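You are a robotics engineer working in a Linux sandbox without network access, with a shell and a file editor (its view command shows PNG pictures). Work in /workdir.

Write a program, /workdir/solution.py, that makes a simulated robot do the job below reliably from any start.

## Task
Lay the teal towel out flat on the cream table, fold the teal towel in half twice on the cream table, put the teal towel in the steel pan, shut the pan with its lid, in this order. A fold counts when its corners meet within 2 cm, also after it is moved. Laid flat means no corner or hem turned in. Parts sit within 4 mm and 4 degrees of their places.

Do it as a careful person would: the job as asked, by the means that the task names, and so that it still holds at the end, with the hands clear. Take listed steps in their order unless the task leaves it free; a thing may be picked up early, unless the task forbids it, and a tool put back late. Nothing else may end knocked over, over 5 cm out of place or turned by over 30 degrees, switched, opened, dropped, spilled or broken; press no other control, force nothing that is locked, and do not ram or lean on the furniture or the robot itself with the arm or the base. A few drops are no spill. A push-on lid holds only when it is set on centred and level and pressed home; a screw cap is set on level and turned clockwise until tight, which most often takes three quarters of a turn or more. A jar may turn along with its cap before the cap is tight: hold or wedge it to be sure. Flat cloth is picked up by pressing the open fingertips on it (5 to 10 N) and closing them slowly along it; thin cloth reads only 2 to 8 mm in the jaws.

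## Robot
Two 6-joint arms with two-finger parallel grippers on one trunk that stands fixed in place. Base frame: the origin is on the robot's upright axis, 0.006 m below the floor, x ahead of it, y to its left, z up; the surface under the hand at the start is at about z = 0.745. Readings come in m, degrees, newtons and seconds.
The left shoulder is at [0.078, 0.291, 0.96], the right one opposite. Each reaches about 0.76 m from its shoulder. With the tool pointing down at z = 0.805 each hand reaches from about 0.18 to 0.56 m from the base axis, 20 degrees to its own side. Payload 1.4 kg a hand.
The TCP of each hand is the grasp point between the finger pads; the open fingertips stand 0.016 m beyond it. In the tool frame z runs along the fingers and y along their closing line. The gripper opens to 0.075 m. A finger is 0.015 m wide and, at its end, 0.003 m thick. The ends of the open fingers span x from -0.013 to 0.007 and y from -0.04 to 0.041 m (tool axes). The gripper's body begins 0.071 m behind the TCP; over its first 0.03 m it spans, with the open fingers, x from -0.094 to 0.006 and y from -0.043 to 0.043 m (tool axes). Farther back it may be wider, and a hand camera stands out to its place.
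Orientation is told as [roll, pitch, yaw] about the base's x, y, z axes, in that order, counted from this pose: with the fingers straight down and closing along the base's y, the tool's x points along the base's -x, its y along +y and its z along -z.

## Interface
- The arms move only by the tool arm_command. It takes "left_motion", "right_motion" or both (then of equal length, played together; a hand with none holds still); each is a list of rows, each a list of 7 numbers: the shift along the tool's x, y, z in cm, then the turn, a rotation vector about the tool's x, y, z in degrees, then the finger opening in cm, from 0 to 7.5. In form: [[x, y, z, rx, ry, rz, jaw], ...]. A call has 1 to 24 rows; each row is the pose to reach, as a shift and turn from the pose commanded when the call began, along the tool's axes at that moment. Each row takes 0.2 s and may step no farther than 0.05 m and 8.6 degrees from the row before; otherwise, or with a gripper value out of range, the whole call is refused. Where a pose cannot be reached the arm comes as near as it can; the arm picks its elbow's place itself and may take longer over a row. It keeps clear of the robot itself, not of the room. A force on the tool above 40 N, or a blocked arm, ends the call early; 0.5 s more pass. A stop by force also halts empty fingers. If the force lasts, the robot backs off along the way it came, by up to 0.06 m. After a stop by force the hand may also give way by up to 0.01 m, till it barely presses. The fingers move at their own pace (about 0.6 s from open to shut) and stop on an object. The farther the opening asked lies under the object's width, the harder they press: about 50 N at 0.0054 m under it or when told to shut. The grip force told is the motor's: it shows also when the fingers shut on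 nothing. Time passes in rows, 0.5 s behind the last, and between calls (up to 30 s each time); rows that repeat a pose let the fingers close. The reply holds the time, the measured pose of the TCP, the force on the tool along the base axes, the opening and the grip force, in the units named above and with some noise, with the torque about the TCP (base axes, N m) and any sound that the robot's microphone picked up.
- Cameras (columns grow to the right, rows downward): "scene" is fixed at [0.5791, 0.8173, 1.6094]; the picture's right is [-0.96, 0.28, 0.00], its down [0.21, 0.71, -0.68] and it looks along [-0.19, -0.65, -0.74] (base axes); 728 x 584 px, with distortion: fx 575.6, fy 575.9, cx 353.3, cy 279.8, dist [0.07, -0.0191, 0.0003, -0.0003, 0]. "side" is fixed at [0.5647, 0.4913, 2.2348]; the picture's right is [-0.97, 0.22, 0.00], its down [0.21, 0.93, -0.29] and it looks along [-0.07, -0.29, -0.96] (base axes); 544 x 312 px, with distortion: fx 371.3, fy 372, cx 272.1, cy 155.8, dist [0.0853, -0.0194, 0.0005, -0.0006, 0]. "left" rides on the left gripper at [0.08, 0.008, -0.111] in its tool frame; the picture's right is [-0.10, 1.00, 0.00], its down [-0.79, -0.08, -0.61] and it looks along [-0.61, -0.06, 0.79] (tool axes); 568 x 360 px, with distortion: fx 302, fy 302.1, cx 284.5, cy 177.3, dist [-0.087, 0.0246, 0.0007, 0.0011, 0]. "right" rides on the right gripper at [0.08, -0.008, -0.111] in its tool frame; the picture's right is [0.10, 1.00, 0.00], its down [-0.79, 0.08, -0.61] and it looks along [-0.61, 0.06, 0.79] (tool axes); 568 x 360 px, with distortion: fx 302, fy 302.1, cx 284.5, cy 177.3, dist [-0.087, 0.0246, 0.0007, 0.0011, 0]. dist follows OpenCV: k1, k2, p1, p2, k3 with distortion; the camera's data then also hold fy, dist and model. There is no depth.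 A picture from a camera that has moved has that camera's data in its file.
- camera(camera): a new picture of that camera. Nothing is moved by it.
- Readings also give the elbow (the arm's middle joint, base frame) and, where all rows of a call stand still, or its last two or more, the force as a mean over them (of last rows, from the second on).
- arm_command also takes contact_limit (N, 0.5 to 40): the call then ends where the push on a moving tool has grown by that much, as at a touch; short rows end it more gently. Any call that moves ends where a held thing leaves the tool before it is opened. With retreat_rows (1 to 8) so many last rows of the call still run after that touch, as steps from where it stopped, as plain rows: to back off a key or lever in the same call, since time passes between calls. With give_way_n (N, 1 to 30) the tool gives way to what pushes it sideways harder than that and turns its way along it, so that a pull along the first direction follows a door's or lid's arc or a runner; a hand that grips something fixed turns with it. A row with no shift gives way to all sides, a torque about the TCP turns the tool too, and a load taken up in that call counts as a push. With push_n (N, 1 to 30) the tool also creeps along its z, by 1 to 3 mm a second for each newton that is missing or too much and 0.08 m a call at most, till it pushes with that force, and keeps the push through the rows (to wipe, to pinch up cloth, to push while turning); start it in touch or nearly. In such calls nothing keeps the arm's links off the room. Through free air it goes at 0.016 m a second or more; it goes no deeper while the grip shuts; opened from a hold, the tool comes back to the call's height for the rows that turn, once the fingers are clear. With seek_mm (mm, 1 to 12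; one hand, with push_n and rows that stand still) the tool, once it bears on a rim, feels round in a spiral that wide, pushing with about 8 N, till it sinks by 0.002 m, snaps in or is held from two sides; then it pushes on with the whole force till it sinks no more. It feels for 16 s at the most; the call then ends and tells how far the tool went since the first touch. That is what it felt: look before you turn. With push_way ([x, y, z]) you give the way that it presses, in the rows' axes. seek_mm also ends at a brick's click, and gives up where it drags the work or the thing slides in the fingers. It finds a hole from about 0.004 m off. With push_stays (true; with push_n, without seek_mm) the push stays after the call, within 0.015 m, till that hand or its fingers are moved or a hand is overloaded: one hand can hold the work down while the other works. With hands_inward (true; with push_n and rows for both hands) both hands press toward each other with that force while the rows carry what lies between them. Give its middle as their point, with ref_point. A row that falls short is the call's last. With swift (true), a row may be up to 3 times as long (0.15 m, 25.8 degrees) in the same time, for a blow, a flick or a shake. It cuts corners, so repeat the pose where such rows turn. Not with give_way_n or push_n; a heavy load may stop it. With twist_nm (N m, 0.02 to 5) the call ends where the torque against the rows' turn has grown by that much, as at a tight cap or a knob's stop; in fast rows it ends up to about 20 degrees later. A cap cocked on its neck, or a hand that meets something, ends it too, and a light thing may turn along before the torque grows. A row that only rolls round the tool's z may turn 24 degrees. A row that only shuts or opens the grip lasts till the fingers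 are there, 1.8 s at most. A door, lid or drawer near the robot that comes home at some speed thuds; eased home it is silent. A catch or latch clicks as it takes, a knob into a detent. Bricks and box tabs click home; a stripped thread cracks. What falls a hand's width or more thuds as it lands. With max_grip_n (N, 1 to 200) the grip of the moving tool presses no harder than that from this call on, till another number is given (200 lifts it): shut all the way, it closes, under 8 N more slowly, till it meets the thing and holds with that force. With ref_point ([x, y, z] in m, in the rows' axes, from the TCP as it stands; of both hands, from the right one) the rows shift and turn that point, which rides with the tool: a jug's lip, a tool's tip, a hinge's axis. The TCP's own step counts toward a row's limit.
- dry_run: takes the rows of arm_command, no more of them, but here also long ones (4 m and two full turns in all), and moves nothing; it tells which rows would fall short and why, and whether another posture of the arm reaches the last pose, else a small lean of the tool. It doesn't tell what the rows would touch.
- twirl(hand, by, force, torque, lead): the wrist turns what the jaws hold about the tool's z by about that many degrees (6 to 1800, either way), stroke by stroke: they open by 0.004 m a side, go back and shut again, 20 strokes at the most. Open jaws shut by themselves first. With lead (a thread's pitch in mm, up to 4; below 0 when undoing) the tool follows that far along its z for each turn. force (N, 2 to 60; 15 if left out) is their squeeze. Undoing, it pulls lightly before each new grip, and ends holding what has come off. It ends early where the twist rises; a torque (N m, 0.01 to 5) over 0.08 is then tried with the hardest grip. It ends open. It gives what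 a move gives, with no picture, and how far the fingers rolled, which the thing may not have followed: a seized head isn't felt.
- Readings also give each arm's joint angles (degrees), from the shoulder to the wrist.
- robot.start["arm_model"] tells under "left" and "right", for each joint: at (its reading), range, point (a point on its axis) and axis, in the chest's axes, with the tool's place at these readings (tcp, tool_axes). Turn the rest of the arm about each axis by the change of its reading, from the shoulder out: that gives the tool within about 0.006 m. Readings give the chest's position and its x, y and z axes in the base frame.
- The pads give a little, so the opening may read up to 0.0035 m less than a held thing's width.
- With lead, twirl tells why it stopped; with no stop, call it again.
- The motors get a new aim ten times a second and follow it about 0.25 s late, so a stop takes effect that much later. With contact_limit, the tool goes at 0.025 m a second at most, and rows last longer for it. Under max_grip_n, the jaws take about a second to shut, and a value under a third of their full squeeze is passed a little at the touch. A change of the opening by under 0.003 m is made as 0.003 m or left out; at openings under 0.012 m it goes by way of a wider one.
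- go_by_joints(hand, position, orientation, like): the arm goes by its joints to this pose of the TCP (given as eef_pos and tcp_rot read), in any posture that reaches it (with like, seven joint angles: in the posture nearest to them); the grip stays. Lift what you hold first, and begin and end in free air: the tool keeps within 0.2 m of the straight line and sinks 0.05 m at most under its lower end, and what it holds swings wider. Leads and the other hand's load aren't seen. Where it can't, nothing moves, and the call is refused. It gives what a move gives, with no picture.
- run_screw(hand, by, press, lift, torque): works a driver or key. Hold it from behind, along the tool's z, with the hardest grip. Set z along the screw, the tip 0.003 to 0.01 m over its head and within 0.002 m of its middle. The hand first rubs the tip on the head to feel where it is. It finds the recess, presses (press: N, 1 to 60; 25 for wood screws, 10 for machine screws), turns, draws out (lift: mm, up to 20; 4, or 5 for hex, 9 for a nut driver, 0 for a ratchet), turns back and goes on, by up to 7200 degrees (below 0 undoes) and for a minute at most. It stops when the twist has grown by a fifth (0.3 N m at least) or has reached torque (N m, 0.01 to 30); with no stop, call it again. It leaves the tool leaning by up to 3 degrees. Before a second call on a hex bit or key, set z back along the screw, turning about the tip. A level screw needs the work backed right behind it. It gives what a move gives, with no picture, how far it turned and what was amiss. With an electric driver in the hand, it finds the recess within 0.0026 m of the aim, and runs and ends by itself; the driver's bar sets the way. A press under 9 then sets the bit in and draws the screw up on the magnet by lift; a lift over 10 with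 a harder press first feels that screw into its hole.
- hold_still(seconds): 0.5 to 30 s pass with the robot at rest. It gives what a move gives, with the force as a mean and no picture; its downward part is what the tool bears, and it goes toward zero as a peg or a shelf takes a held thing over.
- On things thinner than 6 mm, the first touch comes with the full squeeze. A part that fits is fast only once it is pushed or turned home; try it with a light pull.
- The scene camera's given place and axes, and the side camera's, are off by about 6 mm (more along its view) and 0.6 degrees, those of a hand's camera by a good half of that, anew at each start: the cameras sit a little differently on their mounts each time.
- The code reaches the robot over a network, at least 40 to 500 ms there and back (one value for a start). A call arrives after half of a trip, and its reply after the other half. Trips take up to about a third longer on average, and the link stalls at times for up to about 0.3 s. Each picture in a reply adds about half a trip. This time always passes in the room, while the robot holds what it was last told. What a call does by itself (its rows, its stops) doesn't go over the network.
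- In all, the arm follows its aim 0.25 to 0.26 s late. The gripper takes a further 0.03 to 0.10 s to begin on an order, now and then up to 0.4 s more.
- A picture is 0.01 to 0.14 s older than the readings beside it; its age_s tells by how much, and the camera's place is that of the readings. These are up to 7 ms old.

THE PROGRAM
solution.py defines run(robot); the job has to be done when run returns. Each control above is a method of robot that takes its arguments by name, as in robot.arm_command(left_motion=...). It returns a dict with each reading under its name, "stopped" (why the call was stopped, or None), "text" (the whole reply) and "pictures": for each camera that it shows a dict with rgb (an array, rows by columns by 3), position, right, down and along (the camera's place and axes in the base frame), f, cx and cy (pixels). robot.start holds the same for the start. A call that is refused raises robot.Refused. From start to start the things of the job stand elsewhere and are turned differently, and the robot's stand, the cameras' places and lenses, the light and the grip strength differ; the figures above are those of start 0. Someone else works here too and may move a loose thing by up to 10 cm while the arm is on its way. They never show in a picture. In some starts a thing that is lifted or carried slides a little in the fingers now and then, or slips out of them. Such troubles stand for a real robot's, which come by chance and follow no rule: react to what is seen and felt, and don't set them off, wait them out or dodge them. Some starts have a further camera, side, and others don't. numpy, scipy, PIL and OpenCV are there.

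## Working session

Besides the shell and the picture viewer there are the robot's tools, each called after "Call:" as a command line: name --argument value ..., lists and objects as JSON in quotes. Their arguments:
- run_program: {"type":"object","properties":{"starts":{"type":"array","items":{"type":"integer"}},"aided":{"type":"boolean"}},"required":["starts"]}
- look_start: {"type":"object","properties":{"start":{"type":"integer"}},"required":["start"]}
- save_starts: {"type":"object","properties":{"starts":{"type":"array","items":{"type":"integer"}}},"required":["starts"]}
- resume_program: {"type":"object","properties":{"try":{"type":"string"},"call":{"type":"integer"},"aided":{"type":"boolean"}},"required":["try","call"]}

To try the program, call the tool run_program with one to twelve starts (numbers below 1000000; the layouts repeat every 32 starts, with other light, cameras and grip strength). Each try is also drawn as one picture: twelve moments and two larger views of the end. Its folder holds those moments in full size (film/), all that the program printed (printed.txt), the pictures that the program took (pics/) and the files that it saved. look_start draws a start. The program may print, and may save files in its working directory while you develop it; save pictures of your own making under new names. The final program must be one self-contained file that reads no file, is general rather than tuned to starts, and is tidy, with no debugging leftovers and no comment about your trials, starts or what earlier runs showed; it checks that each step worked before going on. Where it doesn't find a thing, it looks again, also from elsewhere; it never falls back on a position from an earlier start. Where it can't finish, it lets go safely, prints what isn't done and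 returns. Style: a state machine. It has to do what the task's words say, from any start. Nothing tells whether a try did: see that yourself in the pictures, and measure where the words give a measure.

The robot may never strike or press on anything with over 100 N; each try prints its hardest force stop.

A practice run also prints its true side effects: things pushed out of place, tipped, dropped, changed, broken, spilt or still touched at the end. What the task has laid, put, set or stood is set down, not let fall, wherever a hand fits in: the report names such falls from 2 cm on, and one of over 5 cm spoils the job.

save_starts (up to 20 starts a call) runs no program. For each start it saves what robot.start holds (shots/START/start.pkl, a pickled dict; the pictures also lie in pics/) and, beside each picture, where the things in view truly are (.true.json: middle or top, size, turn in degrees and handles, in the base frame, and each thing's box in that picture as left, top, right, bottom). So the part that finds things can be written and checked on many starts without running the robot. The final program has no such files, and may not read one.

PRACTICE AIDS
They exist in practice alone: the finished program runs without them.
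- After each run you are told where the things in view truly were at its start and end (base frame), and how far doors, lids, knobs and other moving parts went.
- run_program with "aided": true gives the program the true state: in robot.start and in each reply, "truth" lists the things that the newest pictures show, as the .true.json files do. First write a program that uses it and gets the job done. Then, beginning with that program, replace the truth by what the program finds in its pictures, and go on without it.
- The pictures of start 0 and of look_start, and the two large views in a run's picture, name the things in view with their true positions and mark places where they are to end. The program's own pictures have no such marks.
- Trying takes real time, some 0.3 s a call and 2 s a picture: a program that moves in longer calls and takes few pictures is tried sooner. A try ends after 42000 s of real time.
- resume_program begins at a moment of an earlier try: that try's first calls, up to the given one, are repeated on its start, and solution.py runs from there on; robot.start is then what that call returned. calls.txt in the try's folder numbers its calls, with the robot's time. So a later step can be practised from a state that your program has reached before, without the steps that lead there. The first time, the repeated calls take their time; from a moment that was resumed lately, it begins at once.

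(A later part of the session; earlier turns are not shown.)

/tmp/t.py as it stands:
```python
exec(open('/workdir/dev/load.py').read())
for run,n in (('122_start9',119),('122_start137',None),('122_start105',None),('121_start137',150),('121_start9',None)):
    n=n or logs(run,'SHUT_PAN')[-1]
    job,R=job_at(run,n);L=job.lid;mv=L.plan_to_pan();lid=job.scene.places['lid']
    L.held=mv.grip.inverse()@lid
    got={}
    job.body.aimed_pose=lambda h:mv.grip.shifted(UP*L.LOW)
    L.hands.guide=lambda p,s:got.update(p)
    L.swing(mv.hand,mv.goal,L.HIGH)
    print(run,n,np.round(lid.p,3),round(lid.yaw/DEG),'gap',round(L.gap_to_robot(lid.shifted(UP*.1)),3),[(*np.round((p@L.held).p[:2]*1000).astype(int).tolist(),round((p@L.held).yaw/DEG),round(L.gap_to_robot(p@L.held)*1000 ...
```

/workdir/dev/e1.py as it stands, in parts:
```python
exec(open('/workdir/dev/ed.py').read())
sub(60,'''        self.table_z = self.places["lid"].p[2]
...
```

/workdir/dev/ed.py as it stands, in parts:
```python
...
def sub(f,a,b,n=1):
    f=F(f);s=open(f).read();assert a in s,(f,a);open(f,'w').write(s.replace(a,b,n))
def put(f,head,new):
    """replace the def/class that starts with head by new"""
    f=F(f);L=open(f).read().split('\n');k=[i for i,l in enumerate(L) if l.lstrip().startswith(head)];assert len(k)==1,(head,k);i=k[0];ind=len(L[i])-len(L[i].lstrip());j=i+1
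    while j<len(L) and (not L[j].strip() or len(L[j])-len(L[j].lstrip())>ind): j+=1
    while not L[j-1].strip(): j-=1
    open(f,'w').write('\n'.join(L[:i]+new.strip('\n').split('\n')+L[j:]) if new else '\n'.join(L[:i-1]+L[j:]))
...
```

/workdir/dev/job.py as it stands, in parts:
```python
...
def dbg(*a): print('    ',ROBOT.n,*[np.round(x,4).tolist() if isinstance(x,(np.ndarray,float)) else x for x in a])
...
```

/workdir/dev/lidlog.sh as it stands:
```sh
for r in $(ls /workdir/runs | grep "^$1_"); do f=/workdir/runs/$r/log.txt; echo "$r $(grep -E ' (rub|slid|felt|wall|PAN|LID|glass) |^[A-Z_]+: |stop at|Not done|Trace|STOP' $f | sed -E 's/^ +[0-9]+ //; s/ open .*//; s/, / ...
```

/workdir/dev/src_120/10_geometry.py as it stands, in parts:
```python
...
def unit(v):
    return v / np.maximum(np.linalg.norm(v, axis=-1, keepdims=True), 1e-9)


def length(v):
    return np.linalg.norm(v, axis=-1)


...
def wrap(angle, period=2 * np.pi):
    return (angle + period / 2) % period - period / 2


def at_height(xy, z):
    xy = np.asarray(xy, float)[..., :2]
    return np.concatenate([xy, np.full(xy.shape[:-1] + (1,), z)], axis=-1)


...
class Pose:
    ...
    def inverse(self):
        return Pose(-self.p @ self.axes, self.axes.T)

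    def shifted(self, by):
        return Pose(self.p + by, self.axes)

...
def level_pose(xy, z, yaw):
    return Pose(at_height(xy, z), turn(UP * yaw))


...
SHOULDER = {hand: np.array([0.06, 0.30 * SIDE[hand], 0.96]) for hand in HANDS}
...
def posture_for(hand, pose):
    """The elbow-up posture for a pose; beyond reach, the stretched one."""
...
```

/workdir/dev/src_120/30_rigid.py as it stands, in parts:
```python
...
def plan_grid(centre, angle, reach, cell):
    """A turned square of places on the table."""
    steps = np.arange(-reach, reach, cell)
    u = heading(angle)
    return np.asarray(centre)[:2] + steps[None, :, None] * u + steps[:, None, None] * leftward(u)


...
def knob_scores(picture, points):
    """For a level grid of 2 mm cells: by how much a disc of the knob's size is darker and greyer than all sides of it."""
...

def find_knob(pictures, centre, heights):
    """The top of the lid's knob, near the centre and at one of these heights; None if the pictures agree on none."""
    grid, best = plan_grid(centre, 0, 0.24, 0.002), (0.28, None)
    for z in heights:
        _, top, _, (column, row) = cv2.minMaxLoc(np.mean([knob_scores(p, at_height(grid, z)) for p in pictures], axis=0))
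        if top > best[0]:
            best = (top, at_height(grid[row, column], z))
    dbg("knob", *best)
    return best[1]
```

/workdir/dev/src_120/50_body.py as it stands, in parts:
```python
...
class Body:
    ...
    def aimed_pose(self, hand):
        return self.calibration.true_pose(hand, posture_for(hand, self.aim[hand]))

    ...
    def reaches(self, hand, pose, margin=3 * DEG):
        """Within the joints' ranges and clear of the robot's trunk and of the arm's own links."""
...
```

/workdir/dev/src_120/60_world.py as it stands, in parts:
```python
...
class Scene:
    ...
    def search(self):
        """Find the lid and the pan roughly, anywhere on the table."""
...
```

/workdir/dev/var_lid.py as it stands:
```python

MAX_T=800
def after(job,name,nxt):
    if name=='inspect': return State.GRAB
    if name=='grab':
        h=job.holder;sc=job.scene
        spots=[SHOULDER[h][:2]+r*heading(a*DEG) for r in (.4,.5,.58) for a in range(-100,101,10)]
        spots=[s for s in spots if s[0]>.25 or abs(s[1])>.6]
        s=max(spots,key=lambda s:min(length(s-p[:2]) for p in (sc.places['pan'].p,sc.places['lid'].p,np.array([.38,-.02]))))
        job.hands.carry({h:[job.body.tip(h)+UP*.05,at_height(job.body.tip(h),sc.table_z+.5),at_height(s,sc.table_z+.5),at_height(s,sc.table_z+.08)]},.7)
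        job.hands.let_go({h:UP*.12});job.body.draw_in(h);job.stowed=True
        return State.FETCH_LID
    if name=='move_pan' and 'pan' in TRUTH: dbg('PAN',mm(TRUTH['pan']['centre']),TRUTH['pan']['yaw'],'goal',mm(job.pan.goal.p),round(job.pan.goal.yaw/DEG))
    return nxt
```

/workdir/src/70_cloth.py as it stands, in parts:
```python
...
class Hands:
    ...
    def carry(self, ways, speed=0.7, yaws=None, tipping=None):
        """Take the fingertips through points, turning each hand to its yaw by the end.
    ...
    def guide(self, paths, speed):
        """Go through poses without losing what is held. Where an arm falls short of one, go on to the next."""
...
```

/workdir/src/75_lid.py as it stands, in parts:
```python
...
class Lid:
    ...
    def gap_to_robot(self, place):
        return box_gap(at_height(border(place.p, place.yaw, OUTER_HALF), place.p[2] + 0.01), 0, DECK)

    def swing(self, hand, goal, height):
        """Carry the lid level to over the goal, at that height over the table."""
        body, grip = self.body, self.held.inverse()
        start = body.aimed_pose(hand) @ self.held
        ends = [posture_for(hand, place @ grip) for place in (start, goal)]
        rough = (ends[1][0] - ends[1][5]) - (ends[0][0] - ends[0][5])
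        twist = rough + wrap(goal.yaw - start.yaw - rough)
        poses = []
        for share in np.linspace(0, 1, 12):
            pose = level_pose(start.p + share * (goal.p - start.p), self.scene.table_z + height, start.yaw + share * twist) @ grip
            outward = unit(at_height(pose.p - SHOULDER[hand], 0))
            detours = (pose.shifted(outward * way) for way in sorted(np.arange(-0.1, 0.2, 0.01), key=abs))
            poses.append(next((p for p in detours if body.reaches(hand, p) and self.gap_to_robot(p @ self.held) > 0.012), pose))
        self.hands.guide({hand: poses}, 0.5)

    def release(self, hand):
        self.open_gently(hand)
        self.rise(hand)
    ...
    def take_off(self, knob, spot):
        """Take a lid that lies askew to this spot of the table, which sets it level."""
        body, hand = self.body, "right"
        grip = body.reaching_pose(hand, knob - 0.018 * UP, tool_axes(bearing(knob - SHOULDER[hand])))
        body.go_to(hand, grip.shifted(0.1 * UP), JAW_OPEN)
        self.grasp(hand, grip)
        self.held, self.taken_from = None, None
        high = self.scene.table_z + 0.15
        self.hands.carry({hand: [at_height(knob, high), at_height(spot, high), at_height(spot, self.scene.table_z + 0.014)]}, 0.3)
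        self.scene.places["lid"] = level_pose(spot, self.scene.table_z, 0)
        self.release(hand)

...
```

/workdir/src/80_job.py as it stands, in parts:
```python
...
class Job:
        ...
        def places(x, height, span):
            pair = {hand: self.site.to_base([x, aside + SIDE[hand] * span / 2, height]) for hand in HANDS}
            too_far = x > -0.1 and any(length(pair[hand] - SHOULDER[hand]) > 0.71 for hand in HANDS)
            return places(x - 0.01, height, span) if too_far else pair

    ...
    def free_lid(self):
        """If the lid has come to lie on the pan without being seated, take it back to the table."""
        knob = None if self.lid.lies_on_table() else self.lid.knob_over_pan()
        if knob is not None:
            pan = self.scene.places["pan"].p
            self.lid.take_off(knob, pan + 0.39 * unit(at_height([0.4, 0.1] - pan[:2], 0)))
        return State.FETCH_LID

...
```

View /workdir/dev/t.png

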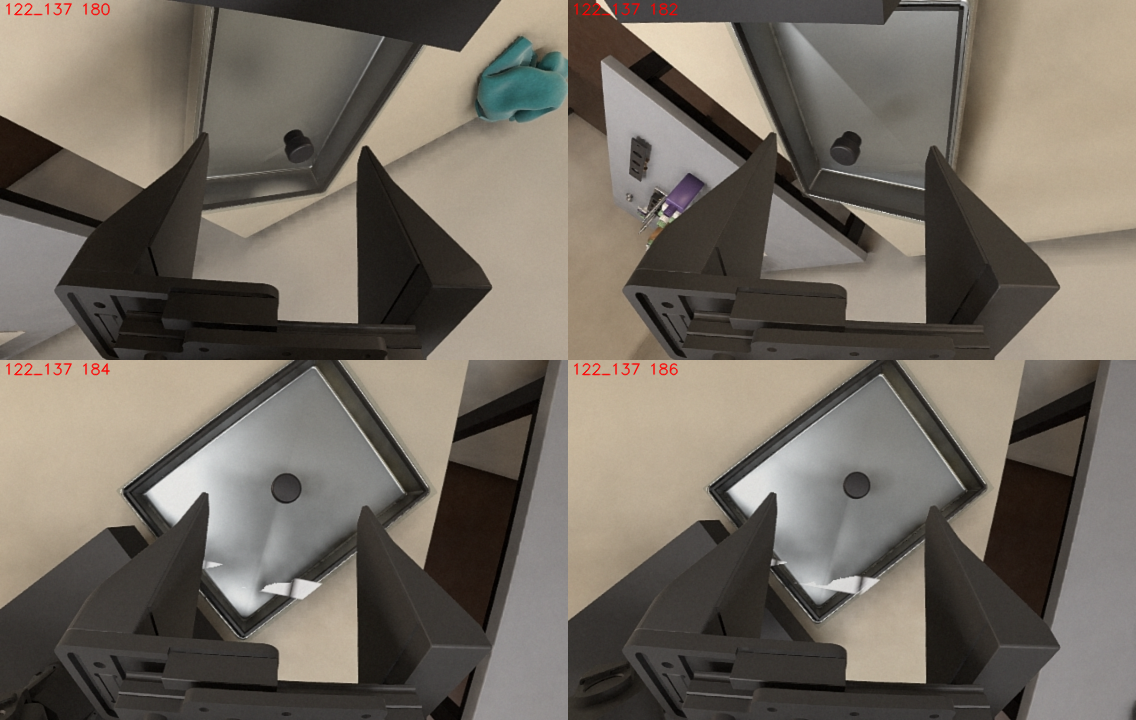

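```bash
cd /workdir && cat > /tmp/e.py <<'E'
exec(open('/workdir/dev/ed.py').read())
put(30,'def find_knob(','''
def find_knob(pictures, centre, heights):
    """The top of the lid's knob, best near the centre, at one of these heights; None if the pictures agree on none."""
    grid = plan_grid(centre, 0, 0.24, 0.002)
    scores = np.array([np.mean([knob_scores(p, at_height(grid, z)) for p in pictures], axis=0) for z in heights])
    ranks = np.where(scores > 0.28, scores - length(grid - centre[:2]), -np.inf)
    level, row, column = np.unravel_index(ranks.argmax(), ranks.shape)
    dbg("knob", scores[level, row, column], at_height(grid[row, column], heights[level]))
    return at_height(grid[row, column], heights[level]) if np.isfinite(ranks.max()) else None
''')
put(75,'def swing(','''
    def swing(self, hand, goal, height):
        """Carry the lid level to over the goal, at that height over the table and round the robot's deck."""
        body, grip, room = self.body, self.held.inverse(), 0.04 if height > self.LOW else 0.012
        start = body.aimed_pose(hand) @ self.held
        ends = [posture_for(hand, place @ grip) for place in (start, goal)]
        rough = (ends[1][0] - ends[1][5]) - (ends[0][0] - ends[0][5])
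        twist = rough + wrap(goal.yaw - start.yaw - rough)
        poses = []
        for share in np.linspace(0, 1, 36):
            pose = level_pose(start.p + share * (goal.p - start.p), self.scene.table_z + height, start.yaw + share * twist) @ grip
            outward = unit(at_height(pose.p - SHOULDER[hand], 0))
            detours = sorted((pose.shifted(outward * way) for way in np.arange(-0.1, 0.25, 0.01)),
                             key=lambda p: length(p.p - pose.p) + 10 * max(0.0, room - self.gap_to_robot(p @ self.held)))
            poses.append(next((p for p in detours if body.reaches(hand, p)), pose))
        self.hands.guide({hand: poses}, 0.5)
''')
sub(75,'''        self.hands.carry({hand: [at_height(knob, high), at_height(spot, high), at_height(spot, self.scene.table_z + 0.014)]}, 0.3)
''','''        way = [at_height(point, high) for point in (knob, (max(knob[0], spot[0]), knob[1]), spot)]
        self.hands.carry({hand: way + [at_height(spot, self.scene.table_z + 0.014)]}, 0.3)
''')
sub(80,'''            pan = self.scene.places["pan"].p
            self.lid.take_off(knob, pan + 0.39 * unit(at_height([0.4, 0.1] - pan[:2], 0)))
''','''            pan = self.scene.places["pan"].p[:2]
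            x, y = pan + 0.39 * unit([0.4, 0.1] - pan)
            self.lid.take_off(knob, (max(x, 0.38), y))
''')
sub('dev/var_lid.py','MAX_T=800','MAX_T=430')
E
python3 /tmp/e.py; grep -n "def at_height" -A4 src/10_geometry.py; dev/build.sh dev/var_lid.py dev/job.py; python3 /tmp/t.py | cut -c1-900 | head -2
```

```text
29:def at_height(xy, z):
30-    xy = np.asarray(xy, float)[..., :2]
31-    return np.concatenate([xy, np.full(xy.shape[:-1] + (1,), z)], axis=-1)
32-
33-
built
undefined set() set() unused {'VARIANT'}
122_start9 119 [ 0.355 -0.081  0.733] 3 gap 0.068 [(355, -81, 3, 68), (348, -95, 3, 60), (340, -109, 3, 53), (332, -124, 3, 45), (333, -133, 2, 46), (335, -143, 2, 47), (327, -158, 2, 40), (329, -168, 2, 42), (331, -180, 2, 44), (333, -192, 2, 46), (327, -209, 2, 40), (329, -223, 2, 42), (332, -238, 2, 45), (336, -255, 2, 49), (329, -275, 2, 42), (331, -295, 2, 45), (334, -318, 2, 47), (335, -343, 2, 48), (335, -370, 2, 48), (333, -399, 2, 47), (330, -430, 2, 43), (332, -467, 2, 46), (331, -507, 2, 45), (327, -548, 2, 41), (326, -598, 2, 44), (297, -617, 2, 39), (264, -625, 2, 44), (235, -629, 2, 47), (208, -630, 2, 48), (185, -630, 2, 47), (164, -628, 2, 44), (145, -624, 2, 40), (131, -630, 2, 45), (117, -625, 2, 40), (105, -630, 2, 44), (95, -635, 2, 49)]
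122_start137 109 [ 0.354 -0.083  0.733] -177 gap 0.066 [(354, -83, -177, 66), (346, -97, -177, 59), (339, -112, -177, 51), (331, -126, -177, 44), (333, -136, -177, 45), (334, -145, -177, 46), (336, -156, -177, 48), (329, -171, -177, 41), (331, -183, -177, 43), (333, -195, -177, 45), (336, -209, -177, 48), (329, -227, -177, 42), (332, -242, -177, 45), (336, -260, -177, 48), (329, -280, -177, 41), (331, -300, -177, 44), (334, -323, -177, 46), (335, -348, -177, 47), (335, -376, -177, 47), (333, -405, -177, 45), (329, -436, -177, 41), (331, -474, -177, 43), (330, -513, -177, 42), (333, -562, -177, 45), (325, -604, -177, 45), (296, -623, -177, 45), (259, -621, -177, 42), (230, -625, -177, 44), (205, -626, -177, 44), (182, -625, -177, 42), (165, -632, -177, 48), (147, -629, -177, 44), (131, -625, -177, 39), (119, -630, -177, 44), (107, -635, -177, 48), (96, -630, -177, 43)]
```

Call:
run_program --starts '[9,105,137,85,52,2,5]' --aided true

```text
start 9: the program ran to its end; ended at 394 s after 213 calls; force stops 0; side effects: none; picture: runs/123_start9/film.png
truly, at the start (base frame, m): teal towel middle [0.303, -0.24, 0.755], its own corners [[0.405, -0.224, 0.735], [0.269, -0.318, 0.735], [0.343, -0.305, 0.768], [0.249, -0.098, 0.735]], 25% lying open; cream table top [0.392, -0.294, 0.732], turned -138.0 degrees; steel pan top [0.095, -0.549, 0.736], turned -156.0 degrees; steel pan middle [0.095, -0.549, 0.762], turned -156.0 degrees; clear pan lid middle [0.614, 0.031, 0.752], turned 129.0 degrees
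truly, at the end (base frame, m): teal towel middle [0.571, -0.504, 0.76], its own corners [[0.626, -0.466, 0.801], [0.691, -0.472, 0.735], [0.516, -0.507, 0.735], [0.572, -0.432, 0.735]], 20% lying open; cream table top [0.392, -0.294, 0.732], turned -138.0 degrees; steel pan top [0.089, -0.586, 0.736], turned -180.0 degrees; steel pan middle [0.089, -0.586, 0.762], turned -180.0 degrees; clear pan lid middle [0.09, -0.587, 0.804], turned -180.0 degrees

start 105: the program ran to its end; ended at 352 s after 198 calls; force stops 0; side effects: none; picture: runs/123_start105/film.png
truly, at the start (base frame, m): teal towel middle [0.303, -0.24, 0.758], its own corners [[0.405, -0.224, 0.739], [0.269, -0.318, 0.738], [0.343, -0.305, 0.772], [0.249, -0.098, 0.739]], 25% lying open; cream table top [0.392, -0.294, 0.736], turned -138.0 degrees; steel pan top [0.095, -0.549, 0.74], turned -156.0 degrees; steel pan middle [0.095, -0.549, 0.766], turned -156.0 degrees; clear pan lid middle [0.614, 0.031, 0.756], turned 129.0 degrees
truly, at the end (base frame, m): teal towel middle [0.577, -0.51, 0.763], its own corners [[0.653, -0.495, 0.778], [0.664, -0.551, 0.694], [0.546, -0.476, 0.738], [0.588, -0.43, 0.741]], 21% lying open; cream table top [0.392, -0.294, 0.736], turned -138.0 degrees; steel pan top [0.1, -0.582, 0.74], turned -180.0 degrees; steel pan middle [0.1, -0.582, 0.766], turned -180.0 degrees; clear pan lid middle [0.098, -0.583, 0.808], turned -180.0 degrees

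start 137: the program ran to its end; ended at 415 s after 194 calls; force stops 0; side effects: none; picture: runs/123_start137/film.png
truly, at the start (base frame, m): teal towel middle [0.303, -0.24, 0.755], its own corners [[0.405, -0.224, 0.735], [0.269, -0.318, 0.735], [0.343, -0.305, 0.768], [0.249, -0.098, 0.735]], 25% lying open; cream table top [0.392, -0.294, 0.732], turned -138.0 degrees; steel pan top [0.095, -0.549, 0.736], turned -156.0 degrees; steel pan middle [0.095, -0.549, 0.762], turned -156.0 degrees; clear pan lid middle [0.614, 0.031, 0.752], turned 129.0 degrees
truly, at the end (base frame, m): teal towel middle [0.566, -0.525, 0.759], its own corners [[0.624, -0.482, 0.808], [0.67, -0.506, 0.735], [0.514, -0.528, 0.735], [0.617, -0.454, 0.735]], 21% lying open; cream table top [0.392, -0.294, 0.732], turned -138.0 degrees; steel pan top [0.092, -0.583, 0.736], turned -178.0 degrees; steel pan middle [0.092, -0.583, 0.762], turned -178.0 degrees; clear pan lid middle [0.093, -0.584, 0.804], turned -179.0 degrees

start 85: the program ran to its end; ended at 320 s after 187 calls; force stops 0; side effects: none; picture: runs/123_start85/film.png
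truly, at the start (base frame, m): teal towel middle [0.375, -0.329, 0.76], its own corners [[0.482, -0.347, 0.743], [0.324, -0.393, 0.741], [0.391, -0.377, 0.796], [0.366, -0.183, 0.741]], 26% lying open; cream table top [0.44, -0.412, 0.738], turned -138.0 degrees; steel pan top [0.119, -0.654, 0.742], turned 73.0 degrees; steel pan middle [0.119, -0.654, 0.768], turned 73.0 degrees; clear pan lid middle [0.648, -0.107, 0.758], turned 59.0 degrees
truly, at the end (base frame, m): teal towel middle [0.603, -0.48, 0.771], its own corners [[0.654, -0.455, 0.741], [0.633, -0.522, 0.741], [0.589, -0.572, 0.741], [0.633, -0.405, 0.745]], 21% lying open; cream table top [0.44, -0.412, 0.738], turned -138.0 degrees; steel pan top [0.127, -0.658, 0.742], turned 73.0 degrees; steel pan middle [0.127, -0.658, 0.768], turned 73.0 degrees; clear pan lid middle [0.129, -0.658, 0.81], turned -107.0 degrees

start 52: the program ran to its end; ended at 336 s after 182 calls; force stops 0; side effects: face towel on the floor; picture: runs/123_start52/film.png
truly, at the start (base frame, m): teal towel middle [0.309, -0.219, 0.769], its own corners [[0.416, -0.206, 0.753], [0.279, -0.295, 0.75], [0.337, -0.26, 0.806], [0.258, -0.082, 0.75]], 26% lying open; cream table top [0.395, -0.279, 0.747], turned -121.0 degrees; steel pan top [0.246, -0.555, 0.751], turned 136.0 degrees; steel pan middle [0.246, -0.555, 0.777], turned 136.0 degrees; clear pan lid middle [0.519, 0.065, 0.767], turned 121.0 degrees
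truly, at the end (base frame, m): teal towel middle [0.011, -0.75, 0.023], its own corners [[-0.019, -0.795, 0.01], [0.15, -0.859, 0.01], [-0.056, -0.868, 0.012], [-0.025, -0.554, 0.01]], 38% lying open; cream table top [0.395, -0.279, 0.747], turned -121.0 degrees; steel pan top [0.254, -0.547, 0.751], turned 137.0 degrees; steel pan middle [0.254, -0.547, 0.777], turned 137.0 degrees; clear pan lid middle [0.256, -0.547, 0.819], turned -43.0 degrees

start 2: the program ran to its end; ended at 338 s after 183 calls; force stops 0; side effects: face towel on the floor; picture: runs/123_start2/film.png
truly, at the start (base frame, m): teal towel middle [0.397, 0.07, 0.757], its own corners [[0.495, 0.107, 0.74], [0.384, -0.011, 0.738], [0.442, 0.024, 0.786], [0.316, 0.199, 0.739]], 26% lying open; cream table top [0.478, 0.038, 0.736], turned -87.0 degrees; steel pan top [0.319, -0.289, 0.74], turned -176.0 degrees; steel pan middle [0.319, -0.289, 0.766], turned -176.0 degrees; clear pan lid middle [0.394, 0.478, 0.756], turned 11.0 degrees
truly, at the end (base frame, m): teal towel middle [-0.038, 0.854, 0.021], its own corners [[0.048, 0.81, -0.002], [-0.151, 0.768, -0.001], [-0.183, 0.953, 0.003], [0.065, 0.944, -0.001]], 26% lying open; cream table top [0.478, 0.038, 0.736], turned -87.0 degrees; steel pan top [0.318, -0.275, 0.74], turned -174.0 degrees; steel pan middle [0.318, -0.275, 0.766], turned -174.0 degrees; clear pan lid middle [0.319, -0.274, 0.808], turned 6.0 degrees

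start 5: the program ran to its end; ended at 480 s after 233 calls; force stops 0; side effects: face towel on the floor; picture: runs/123_start5/film.png
truly, at the start (base frame, m): teal towel middle [0.39, -0.049, 0.765], its own corners [[0.485, 0.003, 0.748], [0.389, -0.13, 0.746], [0.431, -0.076, 0.801], [0.293, 0.061, 0.746]], 26% lying open; cream table top [0.492, -0.074, 0.743], turned -100.0 degrees; steel pan top [0.372, -0.375, 0.747], turned -84.0 degrees; steel pan middle [0.372, -0.375, 0.773], turned -84.0 degrees; clear pan lid middle [0.555, 0.262, 0.763], turned 105.0 degrees
truly, at the end (base frame, m): teal towel middle [-0.067, 0.845, 0.023], its own corners [[-0.058, 0.768, 0.006], [-0.137, 0.822, 0.01], [-0.171, 0.933, 0.006], [0.01, 0.842, 0.006]], 27% lying open; cream table top [0.492, -0.074, 0.743], turned -100.0 degrees; steel pan top [0.371, -0.381, 0.747], turned -82.0 degrees; steel pan middle [0.371, -0.381, 0.773], turned -82.0 degrees; clear pan lid middle [0.369, -0.379, 0.815], turned 98.0 degrees
```

```bash
cd /workdir; N=$(ls runs | tail -1 | cut -c1-3); bash dev/lidlog.sh $N
```

```text
123_start105 wall .28 [235,-595,791] [-34,-95,0]|PAN [94,-591,766] -178.0|PAN [94,-591,766] -178.0|glass 0.0873 [2,20,50] -11|rub [0,0] .18 [1,26,46] 0|rub [0,-8] .22 [2,19,46] 0|rub [0,0] .32 [3,17,46] 0|slid .48 [2,-2,45] 0|felt .84 [2,1,42] 0|LID [-2,-1,42] 0.0 tilt 0|
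123_start137 wall .29 [240,-598,787] [-33,-95,0]|PAN [92,-591,762] -178.0|PAN [92,-591,762] -178.0|glass 0.088 [-1,-18,50] -11|rub [0,0] .25 [0,-25,47] 0|rub [0,8] .32 [1,-15,46] 0|slid .85 [1,2,42] 0|felt .83 [1,-1,42] -1|LID [1,-1,42] -1.0 tilt 0|
123_start2 glass 0.0851 [-2,-2,50] -10|rub [0,0] -.13 [-2,-18,46] 1|rub [0,0] -.12 [-1,-17,46] -1|rub [0,0] -.12 [-1,-17,46] -1|rub [0,0] -.1 [-1,-16,46] -1|slid .32 [1,1,42] 0|felt .79 [1,1,42] 0|LID [1,1,42] 0.0 tilt 0|
123_start5 GRAB: a place is out of reach|GRAB: a place is out of reach|glass 0.0853 [3,5,50] -9|rub [0,0] .15 [1,-19,46] 0|rub [0,0] -.05 [1,-19,46] -1|rub [0,0] -.26 [2,-19,46] -1|rub [0,0] -.52 [1,-18,46] -1|slid -.18 [2,2,42] 0|felt .76 [2,2,42] 0|233 stop at check_lid|
123_start52 glass 0.0878 [-4,-12,50] -10|rub [0,0] .22 [-1,-23,47] 0|rub [0,0] .23 [-1,-20,47] 0|rub [0,0] .24 [-1,-20,47] -1|rub [0,0] .28 [-1,-20,47] -1|slid .71 [1,1,43] 0|felt .81 [1,1,42] 0|LID [2,0,42] 0.0 tilt 0|
123_start85 glass 0.0913 [4,0,50] -14|rub [0,0] .28 [1,-18,46] -1|rub [0,0] .31 [1,-13,46] -1|slid .78 [-1,2,42] 0|felt .82 [-1,2,42] 0|LID [2,0,42] 0.0 tilt 0|
123_start9 wall .29 [238,-596,787] [-33,-95,0]|PAN [90,-594,762] -178.0|PAN [90,-594,762] -178.0|glass 0.0871 [2,-19,50] -12|rub [0,0] .19 [1,-26,46] -1|rub [0,9] .22 [0,-15,46] 0|rub [0,0] .27 [1,-15,46] -1|rub [0,0] .32 [2,-13,46] 0|slid .77 [1,2,42] 0|felt .83 [1,-1,42] 0|LID [1,-1,42] 0.0 tilt 0|
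```

```bash
cd /workdir && cp -r src dev/src_123; cat src/37_stack.py; cat dev/t121.py; python3 dev/t121.py 115 118 119 120 | cut -c1-150 | tail -50
```

```text
# ---------------------------------------------------------------- measuring a fold

def spread(points):
    """The largest distance between any two points."""
    return length(points[:, None] - points).max()


class Stack:
    """Layers that end in a corner, which points between the ways out and side, as one picture shows them."""

    CELL, MARGIN, CLEAR_STEP = 0.001, 0.025, 0.06

    def __init__(self, picture, z, near, out, side, radius=0.05):
        inward = np.arange(-self.MARGIN, 0.075, self.CELL)
        self.out, self.side = out, side
        self.corner = Outline([picture], z, near, radius + 0.07).corner(out + side, near, radius)
        self.grid = self.corner - inward[:, None, None] * side - inward[None, :, None] * out
        pixels = picture.project(at_height(self.grid, z))
        self.cloth, self.grey = sample(picture.towel, pixels) > 0.5, sample(picture.grey, pixels)
        self.cells = self.grid[ndimage.binary_erosion(self.cloth)]
        self.slant = (picture.camera.p[:2] - self.corner) / (picture.camera.p[2] - z)
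        if len(self.cells) < 1000:
            raise StepFailed("the towel isn't where it was expected")

    def sticking_out(self, *shares):
        """The outermost corners, seen along ways between side (share 0) and out (share 1)."""
        return self.cells[[np.argmax(self.cells @ (share * self.out + (1 - share) * self.side)) for share in shares]]

    def notch(self):
        """How far to the side other layers stand out beyond the one that shows farthest out."""
        return np.ptp(self.sticking_out(0.15, 0.8) @ self.side)

    def top_corner(self, reach):
        """Where the top layer's two edges meet, no farther in than that; each shows as a step up from its own shadow."""
        score = (self.last_edges(self.cloth, self.grey) + 0.02) * (self.last_edges(self.cloth.T, self.grey.T).T + 0.02)
        score /= 1 + (length(self.grid - self.corner) / 0.03) ** 2
        count = round((self.MARGIN + reach) / self.CELL)
        return self.grid[np.unravel_index(score[:count, :count].argmax(), (count, count))]

    def corners(self, reach, rise):
        """The outermost corners, and that of the top layer, which lies higher than they by the rise."""
        return np.vstack([self.top_corner(reach) + rise * self.slant, self.sticking_out(0.25, 0.5, 0.75)])

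    def last_edges(self, cloth, grey):
        """For each cell, how clearly an edge runs down its column from there, with no other edge farther in."""
        step = np.roll(grey, -2, axis=1) - np.roll(grey, 1, axis=1)
        step -= np.maximum(ndimage.median_filter(step, (3, 13)), 0)
        step = np.where(np.roll(cloth, 3, axis=1), step / self.CLEAR_STEP, 1.0)
        step = np.clip(np.where(cloth, step, 0), -1.5, 1.5)
        lines = np.max([np.mean([np.roll(step, (-down, -round(slant * down)), axis=(0, 1)) for down in range(2, 24)], axis=0)
                        for slant in np.arange(-0.3, 0.31, 0.075)], axis=0)
        lines = np.interp(lines, (0.2, 0.7, 1.5), (0, 0.8, 1))
        lines[:, 72:] = 0
        return lines * (1 - np.max([np.roll(lines, -shift, axis=1) for shift in range(7, 28)], axis=0))
import re,glob,sys
import numpy as np
rows={'CHECK_PAN':[],'CHECK_FOLD':[]}
for k in sys.argv[1:]:
  for f in sorted(glob.glob(f'runs/{k}_*/log.txt')):
    for l in open(f):
        m=re.match(r'(\d+) t\d+ (\w+)',l)
        if m: st=m.group(2)
        m=re.search(r'(\d+) stack (\d+)n(\d+)l([-\d]+)c\d+ true (\d+) (.*)',l)
        if m and st in rows: rows[st].append((max(int(m.group(2)),int(m.group(3)) if m.group(4)=='-' else int(m.group(4))),int(m.group(5)),f.split('/')[1].replace('start','')+':'+m.group(1),m.group(6)))
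for st,R in rows.items():
    print(st,len(R));R.sort()
    for v in sorted({r[0] for r in R}): print(' ',v,[r[1] for r in R if r[0]==v])
for r in rows['CHECK_PAN']+rows['CHECK_FOLD']:
    if abs(r[1]-r[0])>=4: print(r)
  22 [15, 18]
  23 [22, 23, 23]
  24 [19, 22]
  25 [20, 25]
  33 [23]
  43 [13]
  52 [23]
(6, 16, '120_102:1065', '[[1, -5], [-1, 5], [-1, 8], [-10, 7]]')
(7, 14, '119_99:787', '[[2, -2], [-2, 2], [8, -2], [8, -7]]')
(8, 26, '115_86:916', '[[-5, -4], [5, 4], [18, 8], [10, 2]]')
(9, 13, '118_94:725', '[[0, 5], [0, -5], [0, 8], [-4, 0]]')
(12, 25, '120_205:334', '[[10, -1], [-10, 1], [14, 7], [13, -3]]')
(13, 17, '119_95:310', '[[-5, -1], [5, 1], [7, 12], [3, -1]]')
(17, 22, '120_73:690', '[[1, 0], [-1, 0], [-12, -5], [-8, -19]]')
(34, 29, '115_82:325', '[[8, -7], [-8, 7], [-7, 10], [-18, 4]]')
(6, 18, '115_82:287', '[[6, -4], [-6, 4], [-1, 12], [-8, 4]]')
(10, 191, '118_91:767', '[[-3, -3], [3, 3], [7, 4], [-25, -184]]')
(12, 16, '115_78:610', '[[-3, -1], [3, 1], [-1, 4], [-11, -4]]')
(12, 16, '118_90:350', '[[1, -2], [-1, 2], [2, 4], [5, -11]]')
(12, 19, '115_86:878', '[[-2, -4], [2, 3], [10, 11], [3, 1]]')
(13, 8, '115_78:371', '[[0, -1], [0, 1], [3, -1], [3, -6]]')
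(13, 17, '118_95:880', '[[-4, 1], [4, -1], [5, 8], [7, -9]]')
(13, 18, '115_84:707', '[[2, 0], [-2, 0], [3, 4], [-10, -8]]')
(13, 18, '120_205:295', '[[-4, 1], [4, -1], [11, 1], [9, -12]]')
(13, 191, '118_91:744', '[[-3, -3], [3, 3], [7, 6], [-23, -183]]')
(14, 8, '115_78:349', '[[0, -1], [0, 1], [3, -1], [3, -6]]')
(14, 10, '115_83:320', '[[-2, 0], [2, 0], [7, -2], [1, -9]]')
(14, 23, '115_84:430', '[[5, -4], [-6, 4], [-5, -1], [-18, -7]]')
(15, 9, '115_78:261', '[[-2, 0], [2, 0], [-1, 0], [1, -8]]')
(15, 20, '115_86:803', '[[-4, -2], [4, 2], [8, 14], [-1, 1]]')
(15, 21, '119_205:280', '[[-5, 2], [5, -2], [5, 0], [7, -15]]')
(15, 23, '115_84:461', '[[3, 1], [-3, -1], [-6, -3], [-20, -6]]')
(16, 11, '115_78:292', '[[-1, 1], [1, -1], [5, -4], [4, -8]]')
(16, 20, '119_205:257', '[[-5, 2], [5, -2], [5, 1], [7, -14]]')
(17, 12, '118_95:295', '[[-4, 0], [4, 0], [5, 5], [-2, -5]]')
(18, 13, '115_79:371', '[[1, 0], [-1, 0], [4, 5], [0, -6]]')
(18, 14, '115_83:355', '[[-3, 5], [3, -5], [0, 5], [3, -8]]')
(19, 13, '115_81:279', '[[-2, -1], [2, 1], [-1, 0], [-6, -9]]')
(19, 15, '115_81:883', '[[-5, 0], [5, 0], [5, -1], [-5, -11]]')
(19, 23, '118_94:277', '[[-5, 1], [5, -1], [8, 3], [17, -9]]')
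(20, 14, '120_85:991', '[[-2, 1], [2, -1], [2, 8], [-2, -5]]')
(21, 17, '115_86:261', '[[-1, -1], [1, 1], [2, 16], [3, -1]]')
(21, 37, '119_101:892', '[[8, 3], [-8, -3], [20, 1], [27, -16]]')
(22, 15, '115_81:345', '[[1, -4], [-1, 4], [-4, 1], [-8, -9]]')
(22, 18, '115_84:765', '[[1, 1], [-1, -1], [4, 3], [-12, -6]]')
(24, 19, '115_87:416', '[[-3, 0], [3, 0], [-5, 3], [-8, -16]]')
(25, 20, '115_87:480', '[[-1, -2], [1, 2], [-16, 8], [-16, -8]]')
(33, 23, '120_103:875', '[[-4, 0], [4, 0], [12, 13], [0, -6]]')
(43, 13, '119_101:653', '[[-4, 3], [4, -3], [0, 0], [-7, -8]]')
(52, 23, '119_101:391', '[[-5, -5], [5, 5], [-4, 11], [-2, -12]]')
```

```bash
cd /workdir && python3 dev/t121.py 115 118 119 120 | cut -c1-150 | head -44; cat dev/t92.py; grep -l "corner_spread" dev/t*.py | tr '\n' ' '; sed -n '/^744 t/,/^800 t/p' runs/118_start91/log.txt | cut -c1-160 | head -20
```

```text
CHECK_PAN 25
  6 [16]
  7 [14]
  8 [26]
  9 [13]
  10 [13]
  12 [25]
  13 [12, 13, 17]
  14 [13]
  15 [15, 16]
  17 [16, 22]
  18 [15, 17, 17, 18, 18, 18]
  19 [22]
  22 [23]
  26 [28]
  32 [32]
  34 [29]
CHECK_FOLD 127
  6 [18]
  8 [8]
  9 [11]
  10 [12, 12, 13, 191]
  11 [10, 11, 13, 13, 14]
  12 [11, 12, 12, 13, 14, 15, 16, 16, 19]
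  13 [8, 11, 11, 15, 16, 17, 18, 18, 191]
  14 [8, 10, 14, 14, 15, 16, 16, 17, 17, 23]
  15 [9, 13, 13, 13, 14, 14, 15, 16, 16, 16, 18, 20, 21, 23]
  16 [11, 14, 14, 14, 14, 14, 15, 15, 16, 16, 16, 16, 17, 17, 17, 18, 18, 18, 19, 20]
  17 [12, 14, 15, 16, 16, 16, 18, 18, 18, 18]
  18 [13, 14, 16, 17, 17, 17, 18, 18, 19, 20]
  19 [13, 15, 17, 18, 18, 19, 19, 19, 19, 23]
  20 [14, 17, 17, 19, 19, 23, 23]
  21 [17, 18, 18, 37]
  22 [15, 18]
  23 [22, 23, 23]
  24 [19, 22]
  25 [20, 25]
  33 [23]
  43 [13]
  52 [23]
(6, 16, '120_102:1065', '[[1, -5], [-1, 5], [-1, 8], [-10, 7]]')
(7, 14, '119_99:787', '[[2, -2], [-2, 2], [8, -2], [8, -7]]')
(8, 26, '115_86:916', '[[-5, -4], [5, 4], [18, 8], [10, 2]]')
(9, 13, '118_94:725', '[[0, 5], [0, -5], [0, 8], [-4, 0]]')
exec(open('/workdir/dev/load.py').read())
# crops round the true corners, with the truth projected by the calibrated camera
ims=[]
for a in sys.argv[1:]:
    run,rng=a.split(':');run=run.replace('_','_start');lo,hi=map(int,rng.split('-'));job,R=job_at(run,hi)
    for p in pics(R,job.body,lo,hi):
        C=np.array(R.truth['towel']['own_corners']);px=p.project(C);ok=(px>0).all(1)&(px<p.rgb.shape[1::-1]).all(1)
        if not ok.any(): continue
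        c=px[ok][length(px[ok]-p.middle).argmin()];im=cv2.warpAffine(p.rgb,np.array([[3,0,165-3*c[0]],[0,3,165-3*c[1]]]),(330,330))
        for q in px[ok]: cv2.circle(im,tuple(np.round(165+3*(q-c)).astype(int)),2,(255,0,0),-1)
        cv2.putText(im,f"{run[9:]} {p.n} {p.name[0]}",(4,14),0,.5,(0,0,0),1);ims.append(im);print(run,p.n,p.name,np.round(1000*(p.camera.p-C[ok][0])),np.round(p.posture/DEG) if p.name in HANDS else '')
while len(ims)%4: ims.append(0*ims[0])
cv2.imwrite('dev/t.png',np.vstack([np.hstack(ims[i:i+4]) for i in range(0,len(ims),4)])[...,::-1])
744 t1492 STOW 
     746 locate right True 0.91 moved 6 pan err [-1, -4, 0] 0.7
746 t1496 DRAG_NEAR 
     746 drag CornerGrip(hand='left', end=-1, facing=1, lean=0) [-9, -62, 0] -26
     750 off o23.9 GAP 191 [[1, 42, 3], [7, 48, 8], [11, 50, 14], [-18, -140, 36]] [[-75, 101, 14], [75, 103, 14], [77, -119, 12], [-72, -112, 5]] 56
750 t1510 INSPECT 
     754 shape [415, 170] yaw -27 area 0.035 size [155, 239] w [140, 151] l [221, 231] ang [127, 113, 90, 101] rag 8 | open 0.27 [[428, 43, 3], [489, 215, 36], 
754 t1519 CHECK_FOLD 
     767 stacks [3, 2, 13] [1, 2, 0] [27, 27, 29]
     767 stack 3n0l10c0 true 191 [[-3, -3], [3, 3], [7, 4], [-25, -184]]
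767 t1543 STOW 
     769 locate right True 0.95 moved 6 pan err [-1, -4, 0] 0.4
     769 stow CornerGrip(hand='right', end=-1, facing=-1, lean=-10) [421, -383, 740] -180 10
     783 took o13.7 GAP 176 [[-5, 40, 16], [5, 43, 17], [11, 46, 32], [-11, -129, 35]]
     789 laid 0.0095
     793 off o18.3 GAP 260 [[31, 45, 7], [30, 58, 11], [33, 63, 17], [-93, -165, 42]] [[63, 112, 17], [65, -121, 28], [-90, -108, 29], [-78, 88, 19]] 49
793 t1607 CHECK_PAN 
     795 locate right True 0.89 moved 5 pan err [-2, 1, 0] 0.5
     799 shape [433, -392] yaw -180 area 0.035 size [174, 240] w [159, 146] l [211, 239] ang [104, 118, 100, 92] rag 8 | open 0.26 [[359, -290, 7], [484, -499, 
     799 inpan [-12, -9] 0 204
```

```bash
cd /workdir && cat > dev/t128.py <<'E'
import re,glob,sys
import numpy as np
rows=[]
for k in sys.argv[1:]:
  for f in sorted(glob.glob(f'runs/{k}_*/log.txt')):
    tab=sh=None
    for l in open(f):
        m=re.match(r'(\d+) t\d+ (\w+)',l)
        if m: st=m.group(2)
        m=re.search(r'shape .* size (\[.*?\]) w (\[.*?\]) l (\[.*?\])',l)
        if m: sh=[eval(g) for g in m.groups()]
        m=re.search(r'(\d+) stack (\d+)n(\d+)l([-\d]+)c\d+ true (\d+) (.*)',l)
        if m:
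            d=np.array(eval(m.group(6)));ov=d[:,0].max()-min(d[:2,0].mean(),d[2:,0].mean())
            if st=='CHECK_FOLD': tab=f"table {m.group(2)} l{m.group(4)} true {m.group(5)} ov {ov:.0f} size {sh[0][0]} w {sh[1]}"
            else: rows.append((ov,f"{f.split('/')[1].replace('start','')}:{m.group(1)} pan {m.group(2)} n{m.group(3)} true {m.group(5)} ov {ov:.0f} size {sh[0]} w {sh[1]} | {tab}"))
for r in sorted(rows): print(r[1])
E
python3 dev/t128.py 115 118 119 120; grep -n "class Shape" -A62 src/35_outline.py
```

```text
118_90:428 pan 10 n1 true 13 ov 2 size [155, 232] w [138, 147] | table 13 l4 true 11 ov 4 size 151 w [140, 146]
118_94:725 pan 9 n3 true 13 ov 2 size [155, 224] w [148, 140] | table 17 l2 true 18 ov 6 size 157 w [145, 135]
115_83:430 pan 13 n6 true 12 ov 4 size [156, 231] w [144, 144] | table 12 l5 true 13 ov 2 size 155 w [141, 141]
119_212:398 pan 15 n0 true 16 ov 4 size [152, 233] w [141, 140] | table 10 l7 true 13 ov 3 size 157 w [144, 141]
115_80:438 pan 18 n3 true 18 ov 5 size [155, 232] w [142, 136] | table 13 l6 true 15 ov 4 size 151 w [143, 142]
115_84:836 pan 18 n2 true 15 ov 6 size [156, 226] w [144, 149] | table 18 l7 true 19 ov 9 size 161 w [145, 140]
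115_87:889 pan 18 n6 true 17 ov 6 size [156, 236] w [146, 134] | table 14 l12 true 16 ov 10 size 150 w [139, 135]
120_108:428 pan 17 n5 true 16 ov 6 size [156, 231] w [144, 141] | table 16 l12 true 16 ov 7 size 161 w [145, 146]
118_73:334 pan 18 n2 true 18 ov 6 size [154, 223] w [145, 145] | table 15 l15 true 14 ov 8 size 154 w [149, 144]
120_102:1065 pan 6 n3 true 16 ov 6 size [155, 228] w [148, 136] | table 14 l6 true 15 ov 5 size 152 w [142, 146]
119_95:310 pan 13 n1 true 17 ov 7 size [155, 235] w [147, 140] | table 16 l10 true 18 ov 6 size 153 w [141, 150]
118_88:646 pan 13 n5 true 13 ov 8 size [157, 233] w [151, 144] | table 19 l9 true 18 ov 7 size 152 w [138, 144]
119_97:374 pan 18 n4 true 18 ov 8 size [155, 228] w [145, 143] | table 18 l7 true 16 ov 9 size 152 w [138, 146]
119_99:787 pan 7 n2 true 14 ov 8 size [154, 225] w [146, 140] | table 13 l1 true 11 ov 4 size 152 w [144, 145]
115_82:682 pan 14 n3 true 13 ov 9 size [154, 234] w [140, 142] | table 10 l1 true 12 ov 4 size 148 w [146, 140]
120_105:894 pan 19 n3 true 22 ov 9 size [159, 230] w [151, 141] | table 11 l0 true 14 ov 5 size 154 w [145, 144]
119_96:648 pan 18 n13 true 17 ov 10 size [159, 234] w [150, 141] | table 14 l4 true 17 ov 11 size 158 w [151, 139]
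118_91:326 pan 22 n12 true 23 ov 10 size [160, 232] w [149, 138] | table 16 l4 true 16 ov 7 size 153 w [147, 138]
120_73:690 pan 17 n0 true 22 ov 11 size [158, 216] w [135, 142] | table 12 l2 true 15 ov 4 size 150 w [144, 144]
119_98:853 pan 15 n0 true 15 ov 12 size [157, 234] w [143, 146] | table 15 l9 true 13 ov 11 size 154 w [141, 145]
119_98:422 pan 26 n7 true 28 ov 13 size [153, 236] w [146, 147] | table 16 l8 true 14 ov 8 size 156 w [141, 144]
120_205:334 pan 12 n1 true 25 ov 14 size [155, 238] w [147, 134] | table 12 l13 true 18 ov 11 size 157 w [138, 150]
115_86:916 pan 8 n1 true 26 ov 18 size [158, 235] w [134, 147] | table 12 l12 true 19 ov 10 size 156 w [146, 142]
115_81:443 pan 32 n1 true 32 ov 19 size [156, 227] w [142, 141] | table 15 l4 true 18 ov 11 size 153 w [141, 143]
115_82:325 pan 34 n18 true 29 ov 20 size [157, 240] w [140, 145] | table 6 l- true 18 ov 10 size 150 w [135, 146]
73:class Shape:
74-    """An outline taken as a rectangle. Its corners go by (1 far or -1 near, 1 left or -1 right)."""
75-
76-    def __init__(self, outline, yaw):
77-        self.outline = outline
78-        centre, size, angle = cv2.minAreaRect((1000 * outline.cells).astype(np.float32))
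79-        self.centre, self.size = np.array(centre) / 1000, np.sort(size) / 1000
80-        self.yaw = yaw + wrap((angle + 90 * (size[0] > size[1])) * DEG - yaw, np.pi)
81-        self.across, self.along = heading(self.yaw), leftward(heading(self.yaw))
82-        self.corners = {(i, j): outline.corner(i * self.across + j * self.along)
83-                        for i, j in ((1, 1), (-1, 1), (-1, -1), (1, -1))}
84-        self.angles = {key: outline.angle_at(corner) for key, corner in self.corners.items()}
85-        ring = np.array(list(self.corners.values()))
86-        following = np.roll(ring, -1, axis=0)
87-        self.widths, self.lengths = length(following - ring).reshape(2, 2).T
88-        self.raggedness = np.percentile(segment_distance(outline.rim[:, None], ring, following).min(axis=1), 99)
89-
90-    def is_neat(self, folds):
91-        """Whether this is the towel lying flat, after so many folds. Only the far corners are then its own."""
92-        widths, lengths, area, bluntness, raggedness = (
93-            ((0.278, 0.32), (0.425, 0.475), 0.124, 122 * DEG, 0.018),
94-            ((0.105, 0.175), (0.42, 0.49), 0.06, 132 * DEG, 0.03),
95-            ((0.124, 0.167), (0.19, 0.256), 0.028, 140 * DEG, 0.0175))[folds]
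96-        own = [angle for (side, _), angle in self.angles.items() if side == 1 or not folds]
97-        return (widths[0] < min(self.widths) and self.size[0] < widths[1] and self.outline.area > area
98-                and lengths[0] < min(self.lengths) and self.size[1] < lengths[1]
99-                and max(own) < bluntness and self.raggedness < raggedness)
100-
101-    def open_hem(self, tried):
102-        """The long side (1 far, -1 near) that lies best spread out, with both its corners free; None if neither.
103-
104-        A side counts as worse for each time that it has been tried.
105-        """
106-        blunt = (58 if self.outline.area > 0.12 else 36) * DEG
107-
108-        def flaw(side):
109-            span = length(self.corners[side, 1] - self.corners[side, -1])
110-            return max(abs(span - 0.44) / 0.05, *(abs(self.angles[side, j] - 92 * DEG) / blunt for j in (1, -1)))
111-
112-        sides = [side for side in (-1, 1) if flaw(side) < 1 and tried.count(side) < 2 and self.outline.area > 0.085]
113-        return min(sides, key=lambda side: flaw(side) + 0.6 * tried.count(side), default=None)
114-
115-
116-def line_up(picture, fixed, centre):
117-    """Shift a hand camera's place until its picture shows the towel where that of the fixed camera does."""
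118-    cell, most = 0.003, 8
119-    grid = at_height(plan_grid(centre, 0, 0.4, cell), centre[2])
120-    seen, known = (np.float32(np.where(sample(p.towel, p.project(grid)) > 0.5, 1, -1.0 * (sample(p.hidden, p.project(grid), 1.0) == 0)))
121-                   for p in (picture, fixed))
122-    shifts = plan_grid((0, 0), 0, most + 0.1, 1).reshape(-1, 2).round()
123-    scores = cv2.matchTemplate(known, seen[most:-most, most:-most], cv2.TM_CCORR).ravel() - 30 * length(shifts)
124-    picture.camera = picture.camera.shifted(at_height(cell * shifts[scores.argmax()], 0))
125-    return picture
126-
127-
128-def hem_contrast(picture, z, start, end):
129-    """How clearly a hem that lies on other cloth shows, roughly along this line."""
130-    cloth = np.where(cv2.erode(picture.towel, disc(2)) > 0, picture.grey, np.float32(np.nan))
131-    share, across = np.linspace(0, 1, 50)[:, None, None], leftward(unit(end - start))
132-    best = 0.0
133-    for slant in np.arange(-0.03, 0.031, 0.002):
134-        aside = np.arange(-0.04, 0.04, 0.001)[:, None] + slant * (share - 0.5)
135-        strip = sample(cloth, picture.project(at_height(start + share * (end - start) + aside * across, z)), np.nan)
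```

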